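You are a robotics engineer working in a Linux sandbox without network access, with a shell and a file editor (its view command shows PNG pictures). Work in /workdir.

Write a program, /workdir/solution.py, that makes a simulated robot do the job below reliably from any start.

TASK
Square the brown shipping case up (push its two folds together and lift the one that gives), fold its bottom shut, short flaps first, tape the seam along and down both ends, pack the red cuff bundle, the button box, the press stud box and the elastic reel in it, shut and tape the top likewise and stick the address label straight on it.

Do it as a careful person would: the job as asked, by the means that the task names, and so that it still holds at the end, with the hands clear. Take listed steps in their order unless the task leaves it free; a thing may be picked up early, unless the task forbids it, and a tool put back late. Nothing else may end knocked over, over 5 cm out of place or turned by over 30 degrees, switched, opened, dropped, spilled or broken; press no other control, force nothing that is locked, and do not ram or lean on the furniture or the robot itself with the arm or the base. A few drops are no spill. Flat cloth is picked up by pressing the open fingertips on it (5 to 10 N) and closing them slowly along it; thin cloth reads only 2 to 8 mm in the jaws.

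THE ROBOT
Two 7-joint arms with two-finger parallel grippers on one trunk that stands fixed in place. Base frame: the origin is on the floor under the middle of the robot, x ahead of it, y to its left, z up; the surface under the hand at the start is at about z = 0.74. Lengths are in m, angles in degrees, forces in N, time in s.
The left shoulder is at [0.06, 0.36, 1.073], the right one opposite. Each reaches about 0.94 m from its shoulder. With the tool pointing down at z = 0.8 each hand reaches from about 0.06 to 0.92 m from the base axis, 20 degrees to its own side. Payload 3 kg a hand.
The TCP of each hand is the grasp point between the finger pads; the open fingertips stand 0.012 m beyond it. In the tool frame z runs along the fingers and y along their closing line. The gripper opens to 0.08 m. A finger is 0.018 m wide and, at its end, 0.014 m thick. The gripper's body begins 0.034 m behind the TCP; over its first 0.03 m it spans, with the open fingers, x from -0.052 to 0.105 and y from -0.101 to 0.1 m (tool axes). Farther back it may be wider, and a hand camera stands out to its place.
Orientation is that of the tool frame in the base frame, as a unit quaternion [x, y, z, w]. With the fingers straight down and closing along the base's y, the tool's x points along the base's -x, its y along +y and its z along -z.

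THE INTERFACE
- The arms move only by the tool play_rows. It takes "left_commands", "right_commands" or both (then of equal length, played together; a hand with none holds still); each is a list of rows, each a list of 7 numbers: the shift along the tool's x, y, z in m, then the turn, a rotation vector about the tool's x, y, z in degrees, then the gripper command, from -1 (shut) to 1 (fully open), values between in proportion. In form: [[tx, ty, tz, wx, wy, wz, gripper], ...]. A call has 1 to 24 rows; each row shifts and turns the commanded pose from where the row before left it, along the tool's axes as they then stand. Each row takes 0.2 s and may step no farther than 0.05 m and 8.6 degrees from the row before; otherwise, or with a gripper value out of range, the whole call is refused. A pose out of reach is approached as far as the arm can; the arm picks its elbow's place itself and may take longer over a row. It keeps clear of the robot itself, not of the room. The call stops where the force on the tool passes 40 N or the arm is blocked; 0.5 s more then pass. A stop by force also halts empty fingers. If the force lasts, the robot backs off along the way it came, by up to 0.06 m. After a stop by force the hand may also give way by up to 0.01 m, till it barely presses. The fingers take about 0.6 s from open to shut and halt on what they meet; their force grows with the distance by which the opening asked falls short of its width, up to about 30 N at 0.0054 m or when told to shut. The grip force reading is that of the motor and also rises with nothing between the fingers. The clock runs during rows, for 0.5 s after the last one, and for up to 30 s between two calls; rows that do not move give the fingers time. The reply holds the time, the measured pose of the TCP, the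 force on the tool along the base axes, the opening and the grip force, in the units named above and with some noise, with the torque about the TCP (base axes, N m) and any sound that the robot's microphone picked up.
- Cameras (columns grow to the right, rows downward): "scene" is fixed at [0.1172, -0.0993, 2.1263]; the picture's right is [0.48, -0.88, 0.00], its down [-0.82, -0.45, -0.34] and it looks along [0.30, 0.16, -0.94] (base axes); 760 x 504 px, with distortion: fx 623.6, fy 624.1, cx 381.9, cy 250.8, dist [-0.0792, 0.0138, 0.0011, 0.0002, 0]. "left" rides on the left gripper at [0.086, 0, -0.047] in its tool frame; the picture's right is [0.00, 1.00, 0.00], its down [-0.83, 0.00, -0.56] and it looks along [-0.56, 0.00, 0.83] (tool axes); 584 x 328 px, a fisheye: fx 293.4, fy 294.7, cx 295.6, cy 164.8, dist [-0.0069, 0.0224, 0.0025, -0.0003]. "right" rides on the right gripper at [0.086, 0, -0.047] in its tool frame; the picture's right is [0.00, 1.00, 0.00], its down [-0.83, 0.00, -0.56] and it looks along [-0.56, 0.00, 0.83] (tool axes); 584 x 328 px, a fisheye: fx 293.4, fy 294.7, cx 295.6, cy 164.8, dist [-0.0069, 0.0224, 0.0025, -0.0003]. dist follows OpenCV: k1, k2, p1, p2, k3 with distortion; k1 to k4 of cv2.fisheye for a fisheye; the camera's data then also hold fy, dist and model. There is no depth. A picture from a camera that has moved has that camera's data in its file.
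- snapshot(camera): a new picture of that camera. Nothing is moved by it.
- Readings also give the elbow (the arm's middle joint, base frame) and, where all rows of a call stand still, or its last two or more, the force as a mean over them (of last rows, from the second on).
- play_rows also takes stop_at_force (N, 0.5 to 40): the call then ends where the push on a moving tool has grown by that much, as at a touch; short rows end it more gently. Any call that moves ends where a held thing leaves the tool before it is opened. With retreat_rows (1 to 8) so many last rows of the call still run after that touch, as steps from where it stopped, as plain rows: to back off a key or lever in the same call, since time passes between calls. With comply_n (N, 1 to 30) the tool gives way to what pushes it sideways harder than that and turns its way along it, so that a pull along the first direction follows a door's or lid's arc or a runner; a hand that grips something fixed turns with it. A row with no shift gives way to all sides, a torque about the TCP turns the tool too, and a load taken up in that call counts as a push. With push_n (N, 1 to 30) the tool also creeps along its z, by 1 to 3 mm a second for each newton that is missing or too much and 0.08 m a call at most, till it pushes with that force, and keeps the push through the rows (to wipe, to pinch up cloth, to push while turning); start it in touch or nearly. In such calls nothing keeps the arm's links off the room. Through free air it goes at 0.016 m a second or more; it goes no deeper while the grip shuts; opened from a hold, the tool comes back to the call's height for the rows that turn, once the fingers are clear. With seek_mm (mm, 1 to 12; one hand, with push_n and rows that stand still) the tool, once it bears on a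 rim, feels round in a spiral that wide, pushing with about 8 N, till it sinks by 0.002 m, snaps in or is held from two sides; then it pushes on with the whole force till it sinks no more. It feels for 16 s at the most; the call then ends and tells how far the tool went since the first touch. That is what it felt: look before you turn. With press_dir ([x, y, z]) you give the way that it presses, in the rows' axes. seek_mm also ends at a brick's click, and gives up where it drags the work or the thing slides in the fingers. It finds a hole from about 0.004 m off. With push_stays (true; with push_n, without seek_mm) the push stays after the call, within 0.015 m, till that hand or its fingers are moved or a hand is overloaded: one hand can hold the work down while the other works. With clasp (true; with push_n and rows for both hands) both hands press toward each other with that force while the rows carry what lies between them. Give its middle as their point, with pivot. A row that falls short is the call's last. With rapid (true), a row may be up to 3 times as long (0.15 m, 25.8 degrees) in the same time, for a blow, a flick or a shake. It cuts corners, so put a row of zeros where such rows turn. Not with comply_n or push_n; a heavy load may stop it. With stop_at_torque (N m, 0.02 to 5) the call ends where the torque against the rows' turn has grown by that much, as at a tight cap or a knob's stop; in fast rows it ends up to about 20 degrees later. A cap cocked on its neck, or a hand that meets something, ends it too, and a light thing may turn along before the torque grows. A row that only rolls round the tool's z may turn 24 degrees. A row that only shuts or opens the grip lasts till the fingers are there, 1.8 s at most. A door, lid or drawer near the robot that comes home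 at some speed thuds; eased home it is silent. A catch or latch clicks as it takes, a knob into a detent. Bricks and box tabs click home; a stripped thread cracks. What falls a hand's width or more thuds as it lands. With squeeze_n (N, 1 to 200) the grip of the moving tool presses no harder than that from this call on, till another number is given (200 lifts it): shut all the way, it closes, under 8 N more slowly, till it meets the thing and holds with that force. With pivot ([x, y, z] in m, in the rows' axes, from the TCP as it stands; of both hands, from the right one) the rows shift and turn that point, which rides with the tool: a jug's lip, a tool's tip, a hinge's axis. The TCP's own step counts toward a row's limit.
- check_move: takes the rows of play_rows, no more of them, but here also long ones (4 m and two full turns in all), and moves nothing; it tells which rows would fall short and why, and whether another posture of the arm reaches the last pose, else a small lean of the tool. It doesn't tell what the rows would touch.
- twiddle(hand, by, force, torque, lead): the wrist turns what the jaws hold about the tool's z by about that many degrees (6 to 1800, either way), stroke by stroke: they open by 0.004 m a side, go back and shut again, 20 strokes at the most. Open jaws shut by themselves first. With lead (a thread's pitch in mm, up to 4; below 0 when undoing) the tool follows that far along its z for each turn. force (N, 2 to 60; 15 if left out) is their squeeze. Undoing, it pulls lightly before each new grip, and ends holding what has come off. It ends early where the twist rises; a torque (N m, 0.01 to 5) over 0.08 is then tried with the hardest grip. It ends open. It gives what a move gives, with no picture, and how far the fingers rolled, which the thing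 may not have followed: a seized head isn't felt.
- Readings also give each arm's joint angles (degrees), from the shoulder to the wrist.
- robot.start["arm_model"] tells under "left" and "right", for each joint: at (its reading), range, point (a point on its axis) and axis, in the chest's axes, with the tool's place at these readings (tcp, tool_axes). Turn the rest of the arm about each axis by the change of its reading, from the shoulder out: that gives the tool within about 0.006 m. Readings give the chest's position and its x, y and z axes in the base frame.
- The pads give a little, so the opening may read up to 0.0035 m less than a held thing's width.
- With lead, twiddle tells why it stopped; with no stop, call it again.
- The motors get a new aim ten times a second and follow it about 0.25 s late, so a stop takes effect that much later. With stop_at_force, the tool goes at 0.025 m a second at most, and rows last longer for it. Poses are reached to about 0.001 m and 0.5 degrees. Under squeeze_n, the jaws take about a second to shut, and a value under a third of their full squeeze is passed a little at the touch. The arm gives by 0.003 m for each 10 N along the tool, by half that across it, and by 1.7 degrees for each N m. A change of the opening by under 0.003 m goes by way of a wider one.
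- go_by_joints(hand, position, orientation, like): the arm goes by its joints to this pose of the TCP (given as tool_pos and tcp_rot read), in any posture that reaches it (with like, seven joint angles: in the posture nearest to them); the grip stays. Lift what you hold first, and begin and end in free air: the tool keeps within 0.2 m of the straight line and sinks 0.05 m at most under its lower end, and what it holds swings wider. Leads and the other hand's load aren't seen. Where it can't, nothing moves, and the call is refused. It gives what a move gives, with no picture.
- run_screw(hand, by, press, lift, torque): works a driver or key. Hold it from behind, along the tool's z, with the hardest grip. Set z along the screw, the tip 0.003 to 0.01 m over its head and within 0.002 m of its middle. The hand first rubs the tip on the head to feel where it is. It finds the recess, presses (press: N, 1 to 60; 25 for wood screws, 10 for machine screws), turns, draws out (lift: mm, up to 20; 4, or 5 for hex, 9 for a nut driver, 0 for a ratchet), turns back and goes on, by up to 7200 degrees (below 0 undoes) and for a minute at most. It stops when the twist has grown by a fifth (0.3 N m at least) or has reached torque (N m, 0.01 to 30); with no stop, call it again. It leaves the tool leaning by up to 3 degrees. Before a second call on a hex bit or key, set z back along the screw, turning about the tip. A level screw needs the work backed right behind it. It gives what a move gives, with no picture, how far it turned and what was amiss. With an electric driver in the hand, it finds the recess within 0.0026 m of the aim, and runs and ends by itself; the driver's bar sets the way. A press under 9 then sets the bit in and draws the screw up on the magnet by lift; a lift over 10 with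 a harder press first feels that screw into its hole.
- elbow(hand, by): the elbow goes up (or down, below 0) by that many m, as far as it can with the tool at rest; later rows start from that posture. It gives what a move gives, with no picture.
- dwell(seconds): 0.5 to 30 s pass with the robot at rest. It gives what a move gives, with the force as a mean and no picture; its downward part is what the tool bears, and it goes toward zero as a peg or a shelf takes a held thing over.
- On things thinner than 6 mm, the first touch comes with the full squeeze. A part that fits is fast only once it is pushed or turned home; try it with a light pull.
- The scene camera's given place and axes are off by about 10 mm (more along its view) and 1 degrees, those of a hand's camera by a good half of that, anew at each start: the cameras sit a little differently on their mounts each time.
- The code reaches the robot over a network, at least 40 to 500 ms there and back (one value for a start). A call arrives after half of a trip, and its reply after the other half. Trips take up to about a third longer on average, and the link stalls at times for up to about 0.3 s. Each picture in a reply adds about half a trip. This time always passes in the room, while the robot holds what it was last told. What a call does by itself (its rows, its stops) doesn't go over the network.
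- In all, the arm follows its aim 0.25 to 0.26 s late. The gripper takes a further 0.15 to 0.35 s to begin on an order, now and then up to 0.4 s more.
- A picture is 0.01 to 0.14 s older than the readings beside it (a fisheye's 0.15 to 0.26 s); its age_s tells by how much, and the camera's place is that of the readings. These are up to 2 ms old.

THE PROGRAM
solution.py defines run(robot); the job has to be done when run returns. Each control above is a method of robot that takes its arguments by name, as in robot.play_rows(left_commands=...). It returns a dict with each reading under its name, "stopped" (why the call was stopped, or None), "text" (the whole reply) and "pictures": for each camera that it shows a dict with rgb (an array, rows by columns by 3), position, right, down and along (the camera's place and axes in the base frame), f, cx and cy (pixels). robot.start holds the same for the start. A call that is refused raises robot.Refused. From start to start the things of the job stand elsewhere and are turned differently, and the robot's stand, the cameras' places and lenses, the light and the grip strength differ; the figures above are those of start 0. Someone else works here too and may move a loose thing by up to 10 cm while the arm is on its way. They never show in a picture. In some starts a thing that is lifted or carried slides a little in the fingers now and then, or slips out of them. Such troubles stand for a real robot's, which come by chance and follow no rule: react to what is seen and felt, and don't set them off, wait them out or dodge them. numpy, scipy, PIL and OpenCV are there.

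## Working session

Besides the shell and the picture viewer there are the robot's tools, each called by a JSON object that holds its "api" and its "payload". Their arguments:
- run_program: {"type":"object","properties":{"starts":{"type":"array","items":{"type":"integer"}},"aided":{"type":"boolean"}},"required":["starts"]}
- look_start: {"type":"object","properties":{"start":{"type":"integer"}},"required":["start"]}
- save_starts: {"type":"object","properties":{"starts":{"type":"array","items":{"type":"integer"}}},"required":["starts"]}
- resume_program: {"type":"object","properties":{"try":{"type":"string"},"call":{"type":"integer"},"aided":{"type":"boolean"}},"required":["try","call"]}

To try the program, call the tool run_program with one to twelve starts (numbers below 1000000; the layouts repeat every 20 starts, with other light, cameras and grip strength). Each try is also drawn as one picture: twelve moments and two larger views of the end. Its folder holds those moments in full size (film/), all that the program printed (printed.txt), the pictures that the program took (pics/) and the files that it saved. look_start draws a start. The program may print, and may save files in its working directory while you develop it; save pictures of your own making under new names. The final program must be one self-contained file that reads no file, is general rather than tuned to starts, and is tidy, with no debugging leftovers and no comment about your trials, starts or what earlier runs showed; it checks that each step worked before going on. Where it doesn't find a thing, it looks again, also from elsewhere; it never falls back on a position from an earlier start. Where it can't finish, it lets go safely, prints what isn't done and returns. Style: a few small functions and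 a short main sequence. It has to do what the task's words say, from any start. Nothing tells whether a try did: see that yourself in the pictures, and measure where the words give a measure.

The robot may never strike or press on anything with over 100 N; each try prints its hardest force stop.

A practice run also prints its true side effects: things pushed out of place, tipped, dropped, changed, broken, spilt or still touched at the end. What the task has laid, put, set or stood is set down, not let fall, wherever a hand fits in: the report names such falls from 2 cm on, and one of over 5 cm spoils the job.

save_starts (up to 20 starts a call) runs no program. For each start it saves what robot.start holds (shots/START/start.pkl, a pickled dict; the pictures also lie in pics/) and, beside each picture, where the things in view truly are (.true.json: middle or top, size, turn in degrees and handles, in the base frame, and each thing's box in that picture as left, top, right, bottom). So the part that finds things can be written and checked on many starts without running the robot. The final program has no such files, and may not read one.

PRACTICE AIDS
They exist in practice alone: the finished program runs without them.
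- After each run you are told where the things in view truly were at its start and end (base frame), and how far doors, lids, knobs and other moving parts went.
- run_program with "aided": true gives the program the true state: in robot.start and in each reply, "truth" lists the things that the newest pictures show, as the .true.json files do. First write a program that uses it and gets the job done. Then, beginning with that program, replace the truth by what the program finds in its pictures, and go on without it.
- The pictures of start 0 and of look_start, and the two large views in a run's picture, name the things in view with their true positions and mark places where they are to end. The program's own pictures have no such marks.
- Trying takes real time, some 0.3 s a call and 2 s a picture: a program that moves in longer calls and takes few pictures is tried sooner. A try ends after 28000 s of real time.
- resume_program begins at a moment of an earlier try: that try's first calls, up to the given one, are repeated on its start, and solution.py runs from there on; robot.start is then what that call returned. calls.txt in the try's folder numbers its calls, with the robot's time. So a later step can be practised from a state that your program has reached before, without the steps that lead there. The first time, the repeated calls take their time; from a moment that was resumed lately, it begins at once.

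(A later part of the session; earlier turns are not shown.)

```bash
cd /workdir && wc -l src/*.py
```

```text
   89 src/a_geo.py
  278 src/b_see.py
  197 src/c_arms.py
  207 src/d_ways.py
   84 src/e_plan.py
  185 src/f_bench.py
  484 src/g_job.py
  123 src/z_dev.py
 1647 total
```

```bash
cd /workdir && cat src/a_geo.py src/b_see.py
```

```text
"""Squares up, tapes, packs and labels the shipping case with two arms."""
import contextlib
import itertools

import cv2
import numpy as np
from scipy.optimize import least_squares
from scipy.spatial import ConvexHull
from scipy.spatial.transform import Rotation

HANDS = ('left', 'right')
X, Y, UP = np.eye(3)
TABLE = .74


class Trouble(Exception):
    """A step did not work."""


def check(good, what):
    if not good:
        raise Trouble(what)


# ---------------------------------------------------------------- geometry (a pose is a 4 x 4 matrix)

def vec(*v):
    return np.array(v, float)


def sind(a):
    return np.sin(np.radians(a))


def cosd(a):
    return np.cos(np.radians(a))


def shift(*v):
    T = np.eye(4)
    T[:3, 3] = np.ravel(v)
    return T


def turn(axis, degrees):
    T = np.eye(4)
    T[:3, :3] = Rotation.from_rotvec(axis * np.radians(degrees)).as_matrix()
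    return T


def spot(x, y, yaw):
    """The frame of a thing that stands on the table."""
    return shift(x, y, TABLE) @ turn(UP, yaw)


def yaw_of(T):
    return np.degrees(np.arctan2(T[1, 0], T[0, 0]))


def planar(T):
    return vec(T[0, 3], T[1, 3], yaw_of(T))


def put(T, points):
    return np.asarray(points) @ T[:3, :3].T + T[:3, 3]


def inv(T):
    return np.linalg.inv(T)


def apart(a, b):
    """Distance and angle between two poses."""
    return np.linalg.norm(a[:3, 3] - b[:3, 3]), np.degrees(Rotation.from_matrix(a[:3, :3].T @ b[:3, :3]).magnitude())


def blend(a, b, n):
    """n even steps from pose a to pose b."""
    axis = Rotation.from_matrix(a[:3, :3].T @ b[:3, :3]).as_rotvec(degrees=True)
    return [shift((b[:3, 3] - a[:3, 3]) * k / n) @ a @ turn(axis, k / n) for k in range(1, n + 1)]


def count(a, b, step, swivel):
    distance, angle = apart(a, b)
    return max(1, int(np.ceil(max(distance / step, angle / swivel) - 1e-6)))


def lifted(T, height):
    return shift(0, 0, height) @ T


# ---------------------------------------------------------------- seeing

CAMERA = shift(.086, 0, -.047) @ turn(Y, -34) @ turn(UP, 90)


class View:
    """A picture of a hand camera; its colours are log ratios to those of the table."""

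    def __init__(self, picture, hand, gap):
        self.hand, self.gap, self.rgb = hand, gap, picture['rgb']
        self.pose = np.eye(4)
        self.pose[:3] = np.c_[picture['right'], picture['down'], picture['along'], picture['position']]
        self.focal, self.centre = vec(picture['f'], picture['fy']), vec(picture['cx'], picture['cy'])
        self.lens = [*picture['dist'][::-1], 1]
        logs = np.log(cv2.GaussianBlur(self.rgb.astype(np.float32), (0, 0), .7) + 3)
        self.colour = logs @ np.float32([[1, 0, 0], [-1, -1, 1], [0, 1, 0]])

    def correct(self, mount, table):
        self.pose, self.colour = self.pose @ mount, self.colour - table
        return self

    def pixels(self, rays):
        r = np.hypot(rays[..., :1], rays[..., 1:2]) + 1e-9
        t = np.minimum(np.arctan2(r, rays[..., 2:]), 1.4)
        return rays[..., :2] * t * np.polyval(self.lens, t * t) / r * self.focal + self.centre

    def sample(self, image, points, outside=0):
        """The image's values where a grid of points in the room is seen."""
        pixels = np.float32(self.pixels(put(inv(self.pose), points)))
        return cv2.remap(image, pixels, None, cv2.INTER_LINEAR, borderValue=(outside,) * 3)

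    def weight(self, tint):
        """How much each pixel has the tint, from -1 to 1; 0 where the hand's own fingers are."""
        fingers = [np.vstack([brick((-.011, .011), (-.002, .018), (.014,)), brick((-.011, .011), (-.002, .036), (-.034,))])
                   * (1, side, 1) + (0, side * self.gap / 2, 0) for side in (1, -1)]
        hidden = draw([self.pixels(put(inv(CAMERA), finger)) for finger in fingers], self.rgb.shape[:2])
        return np.float32(np.clip(tint(*np.moveaxis(self.colour, -1, 0)), -1, 1) * (hidden == 0))


def plane(height, cell, xs=(.15, 1.15), ys=(-.8, .8)):
    x, y = np.mgrid[xs[0]:xs[1]:cell, ys[0]:ys[1]:cell]
    return np.dstack([x, y, np.full_like(x, TABLE + height)])


def table_colour(views):
    found = np.vstack([v.sample(v.colour, plane(0, .01, (.55, .72), (-.6, .6)), 99).reshape(-1, 3) for v in views])
    found = found[found[:, 2] < 6]
    colour = np.median(found, 0)
    for _ in range(10):
        colour = found[np.hypot(*(found - colour)[:, :2].T) < .035].mean(0)
    return colour


def landmarks(view, table):
    """Rays to the picture's features, whether they lie on bare table, and their descriptors."""
    grid = plane(0, .0012)
    grey = cv2.createCLAHE(3, (4, 4)).apply(cv2.cvtColor(view.rgb, cv2.COLOR_RGB2GRAY))
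    seen = view.sample(cv2.erode(np.full_like(grey, 255), np.ones((9, 9)), borderValue=0), grid)
    keys, descriptors = cv2.SIFT_create(2000, contrastThreshold=.015).detectAndCompute(view.sample(grey, grid), seen)
    points = grid[0, 0] + .0012 * np.array([[k.pt[1] - .25, k.pt[0] - .25, 0] for k in keys])
    strange = cv2.dilate(np.hypot(*(cv2.blur(view.colour, (3, 3)) - table).T[:2]).T, np.ones((9, 9)))
    rays = put(inv(view.pose), points)
    return np.c_[rays / np.linalg.norm(rays, axis=1)[:, None], view.sample(strange, points[None])[0] < .07], descriptors


def calibrate(views, tables):
    """Each camera's true place on its mount: rays to one feature must meet, on bare table at its height."""
    marks = [landmarks(v, tables[v.hand]) for v in views]
    pairs = np.array([[i, j, *marks[i][0][m.queryIdx], *marks[j][0][m.trainIdx]]
                      for i in range(len(views)) for j in range(i)
                      for m, n in cv2.BFMatcher().knnMatch(marks[i][1], marks[j][1], k=2) if m.distance < .8 * n.distance])

    def mounts(x):
        return {hand: shift(m[:3]) @ turn(m[3:], 1) for hand, m in zip(HANDS, x.reshape(2, 6))}

    def meet(x, pairs):
        mount = mounts(x)
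        A, B = np.array([v.pose @ mount[v.hand] for v in views])[pairs[:, :2].T.astype(int)]
        a, b = np.einsum('nij,nj->ni', A[:, :3, :3], pairs[:, 2:5]), np.einsum('nij,nj->ni', B[:, :3, :3], pairs[:, 6:9])
        n, base = np.cross(a, b), B[:, :3, 3] - A[:, :3, 3]
        sine = np.linalg.norm(n, axis=1) + 1e-9
        return (base * n).sum(1) / sine, A[:, 2, 3] + a[:, 2] * (np.cross(base, b) * n).sum(1) / sine ** 2 - TABLE, sine

    x, spread = np.zeros(12), np.tile([.006] * 3 + [.6] * 3, 2)
    for gate in (.02, .006, .003):
        miss, height, sine = meet(x, pairs)
        good = (abs(miss) < gate) & (sine > .15) & (abs(height - .1) < .15)
        kept, bare = pairs[good], (pairs[:, 5] * pairs[:, 9] * (abs(height) < 2 * gate))[good]

        def errors(x):
            miss, height, sine = meet(x, kept)
            return np.r_[miss / gate * 4, height * sine * bare / gate * 3, x / spread]
        x = least_squares(errors, x, x_scale=spread, loss='soft_l1').x
    return mounts(x)


def brick(xs, ys, zs):
    return np.array([[x, y, z] for x in xs for y in ys for z in zs], float)


def drum(x, y, radius, zs):
    return np.array([[x + radius * cosd(a), y + radius * sind(a), z] for a in range(0, 360, 15) for z in zs])


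def card(r, b, _):
    t = 6.5 * r - 5.1 * b
    return np.where((t < -1.1) | (.62 * r + .78 * b > .2), -.1, 2.2 * t - 1.1)


def red(r, b, _):
    return np.minimum(5 * (r - .45), 6 * (b + .15))


def neutral(r, b, _):
    return 10 * (b - .13)


def white(r, b, light):
    return np.minimum(4 * (light + .1), 14 * (b - .14))


class Thing:
    """What a thing looks like: convex solids of one tint, on average the least at least. It is sought at a height
    and at some yaws."""

    def __init__(self, name, tint, solids, height, yaws, least=.1):
        self.name, self.tint, self.solids, self.height, self.yaws, self.least = name, tint, solids, height, yaws, least


ALL_ROUND = range(-90, 90, 5)
FLAT = Thing('shipping case', card, [brick((-.107, .259), (-.125, .125), (0, .009))], .008, range(-150, -20, 3))
GUN = Thing('tape gun', red, [drum(.036, .0095, .035, (.0535,)), brick((-.151, -.026), (-.026, -.0095), (.012, .046))], .05, range(-90, 90, 4))
LABEL = Thing('address label', white, [brick((-.057, .057), (-.038, .038), (.075,))], .075, range(-80, 80, 4))
TRAY = Thing('tray', neutral, [brick((-.1, .1), (-.135, .135), (0, .016))], .012, ALL_ROUND)
LEAFLET = Thing('leaflet', white, [brick((0, .05), (-.21, .21), (0,))], 0, range(-40, 40, 2))
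CUFFS = Thing('red cuff bundle', red, [brick((-.056, .056), (-.025, .025), (.004, .04))], .035, ALL_ROUND)
BUTTONS = Thing('button box', lambda r, b, _: 5 * (b - r - .75), [brick((-.0375, .0375), (-.024, .024), (.004, .04))], .035, ALL_ROUND, -.72)
STUDS = Thing('press stud box', lambda r, b, _: 6 * (-r - b - .02), [brick((-.033, .033), (-.022, .022), (.004, .044))], .04, ALL_ROUND, -.72)
REEL = Thing('elastic reel', white, [drum(0, 0, .0178, (.048,))], .048, [0])


def draw(outlines, shape):
    image = np.zeros(shape, np.uint8)
    for outline in outlines:
        cv2.fillConvexPoly(image, cv2.convexHull(np.int32(np.round(outline * 16))), 255, cv2.LINE_AA, 4)
    return image


def search(views, thing, allowed):
    """The best match for the thing's outline in a map of the table, and how clear that match is (up to 2)."""
    cell, grid = .004, plane(thing.height, .004)
    maps = np.array([v.sample(v.weight(thing.tint), grid, np.nan) for v in views])
    chart = np.float32(np.nansum(maps, 0) / np.maximum(np.isfinite(maps).sum(0), 1))
    if thing is not REEL:
        chart = cv2.morphologyEx(chart, cv2.MORPH_CLOSE, cv2.getStructuringElement(cv2.MORPH_ELLIPSE, (13, 13)))
    half, mask = int(max(np.hypot(*s.T[:2]).max() for s in thing.solids) / cell) + 6, allowed(grid)
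    best = (-9, None)
    for yaw in thing.yaws:
        inside = np.float32(draw([put(turn(UP, yaw), s)[:, 1::-1] / cell + half for s in thing.solids], (2 * half + 1,) * 2))
        ring = cv2.dilate(inside, cv2.getStructuringElement(cv2.MORPH_ELLIPSE, (7, 7))) - inside
        match = np.where(mask, cv2.filter2D(chart, -1, inside / inside.sum() - ring / ring.sum()), -9)
        if match.max() > best[0]:
            best = (match.max(), vec(*grid.reshape(-1, 3)[match.argmax(), :2], yaw))
    return best


def climb(score, x, steps, halvings):
    """Changes one number of x at a time, by ever smaller steps, for as long as the score grows."""
    best, steps = score(x), np.diag(steps)
    for _ in range(halvings):
        for _ in range(10):
            before = best
            for step in (*steps, *-steps):
                trial = score(x + step)
                if trial > best:
                    best, x = trial, x + step
            if best is before:
                break
        steps = steps / 2
    return x, best


def fit(views, tint, solids, x, steps, slack=.03):
    """Adjusts x until the silhouette of solids(x) covers the tint best; also gives the mean tint in it."""
    corners, windows = np.vstack(solids(x)), []
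    middle = (corners.max(0) + corners.min(0)) / 2
    for view in views:
        eye = view.pose[:3, 3]
        axes = Rotation.align_vectors([middle - eye], [UP])[0].as_matrix()
        seen = (corners - eye) @ axes
        span = min(2., ((abs(seen[:, :2]).max(1) + slack) / np.maximum(seen[:, 2], .02)).max())
        across, down = np.meshgrid(*[np.linspace(-span, span, 401)] * 2)
        weight = view.sample(view.weight(tint), eye + np.dstack([across, down, np.ones_like(down)]) @ axes.T)
        windows.append((eye, axes, 200 / span, weight))

    def cover(x):
        total, area, parts = 0, 0, solids(x)
        for eye, axes, scale, weight in windows:
            seen = [(s - eye) @ axes for s in parts]
            image = draw([s[:, :2] / np.maximum(s[:, 2:], .02) * scale + 200 for s in seen], weight.shape)
            total += cv2.sumElems(cv2.multiply(weight, image, dtype=cv2.CV_32F))[0]
            area += cv2.sumElems(cv2.multiply(abs(weight), image, dtype=cv2.CV_32F))[0]
        return total, total / max(area, 5000)

    x, (_, mean) = climb(cover, x, steps, 6)
    return x, mean


def edge_points(bricks):
    """Points along all edges of the bricks, and for each its edge's direction."""
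    corners = np.array(bricks)
    first, last = np.array([(i, i + bit) for bit in (1, 2, 4) for i in range(8) if not i & bit]).T
    along = (corners[:, last] - corners[:, first]).reshape(-1, 1, 3)
    points = corners[:, first].reshape(-1, 1, 3) + np.linspace(.04, .96, 16)[:, None] * along
    return points, np.broadcast_to(along, points.shape)


def in_sight(eye, points, bricks):
    seen = np.ones(points.shape[:-1], bool)
    for corners in bricks:
        sides = corners[[4, 2, 1]] - corners[0]
        margin = .0003 / np.linalg.norm(sides, axis=1)
        start, end = ((p - corners[0]) @ inv(sides) for p in (eye, points))
        crossings = (np.array([margin, 1 - margin])[:, None, None] - start) / (end - start + 1e-12)
        seen &= crossings.min(0).max(-1) > np.minimum(crossings.max(0).min(-1), 1)
    return seen


def fit_edges(views, bricks, x, steps):
    """Adjusts x until the visible edges of bricks(x) lie on the pictures' edges; also gives how well (0 to 1)."""
    guess, steps = x, np.array(steps)
    for blur in (4, 2, 1):
        (points, along), probes = edge_points(bricks(x)), []
        for view in views:
            seen = in_sight(view.pose[:3, 3], points, bricks(x)) & (view.sample(view.weight(lambda *_: 1), points) > .99)
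            ends = [view.pixels(put(inv(view.pose), p[seen])) for p in (points, points + .02 * along)]
            normals = (ends[1] - ends[0])[:, ::-1] * (1, -1)
            image = cv2.GaussianBlur(np.log(view.rgb + np.float32(10)), (0, 0), blur) * blur
            probes.append((view, seen, normals, np.gradient(image, axis=1), np.gradient(image, axis=0)))

        def match(x):
            points, total, length = edge_points(bricks(x))[0], 0, 1e-9
            for view, seen, normals, *slopes in probes:
                weight, at = np.hypot(*normals.T) + 1e-9, points[seen][None]
                across = sum(view.sample(slope, at)[0] * normal[:, None] for slope, normal in zip(slopes, normals.T))
                contrast = np.linalg.norm(across, axis=1) / weight
                total, length = total + weight @ (contrast / (contrast + .1)), length + weight.sum()
            return total / length - 2e-4 * (((x - guess) / steps) ** 2).sum()
        x, worth = climb(match, x, steps * blur / 4, 3)
    return x, worth


def refit(views, thing, frame):
    """The thing's frame near a guess, and the mean tint in its silhouette there."""
    x, tint = fit(views, thing.tint, lambda x: [put(spot(*x), s) for s in thing.solids], planar(frame), (.004, .004, 4))
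    return spot(*x), tint


def locate(views, thing, allowed):
    """The thing's frame on the table, or None where these views don't show it."""
    clear, x = search(views, thing, allowed)
    if thing is LEAFLET:
        return spot(*x) if clear > .35 else None
    return refit(views, thing, spot(*x))[0] if clear > .55 else None


def near(T, radius):
    return lambda grid: np.hypot(*(grid - T[:3, 3]).T[:2]).T < radius


def front_edge(views):
    """How far ahead the table begins."""
    grid = plane(0, .004, ys=(-.5, .5))
    bare = np.array([v.sample(v.weight(lambda r, b, light: np.minimum(.1 - np.hypot(r, b), light + .5)), grid, np.nan) for v in views])
    share = (bare > 0).sum((0, 2)) / np.maximum(np.isfinite(bare).sum((0, 2)), 1)
    return grid[np.argmax(np.convolve(np.minimum(share, .3), [1] * 8 + [-1] * 8, 'same')[:130]), 0, 0]
```

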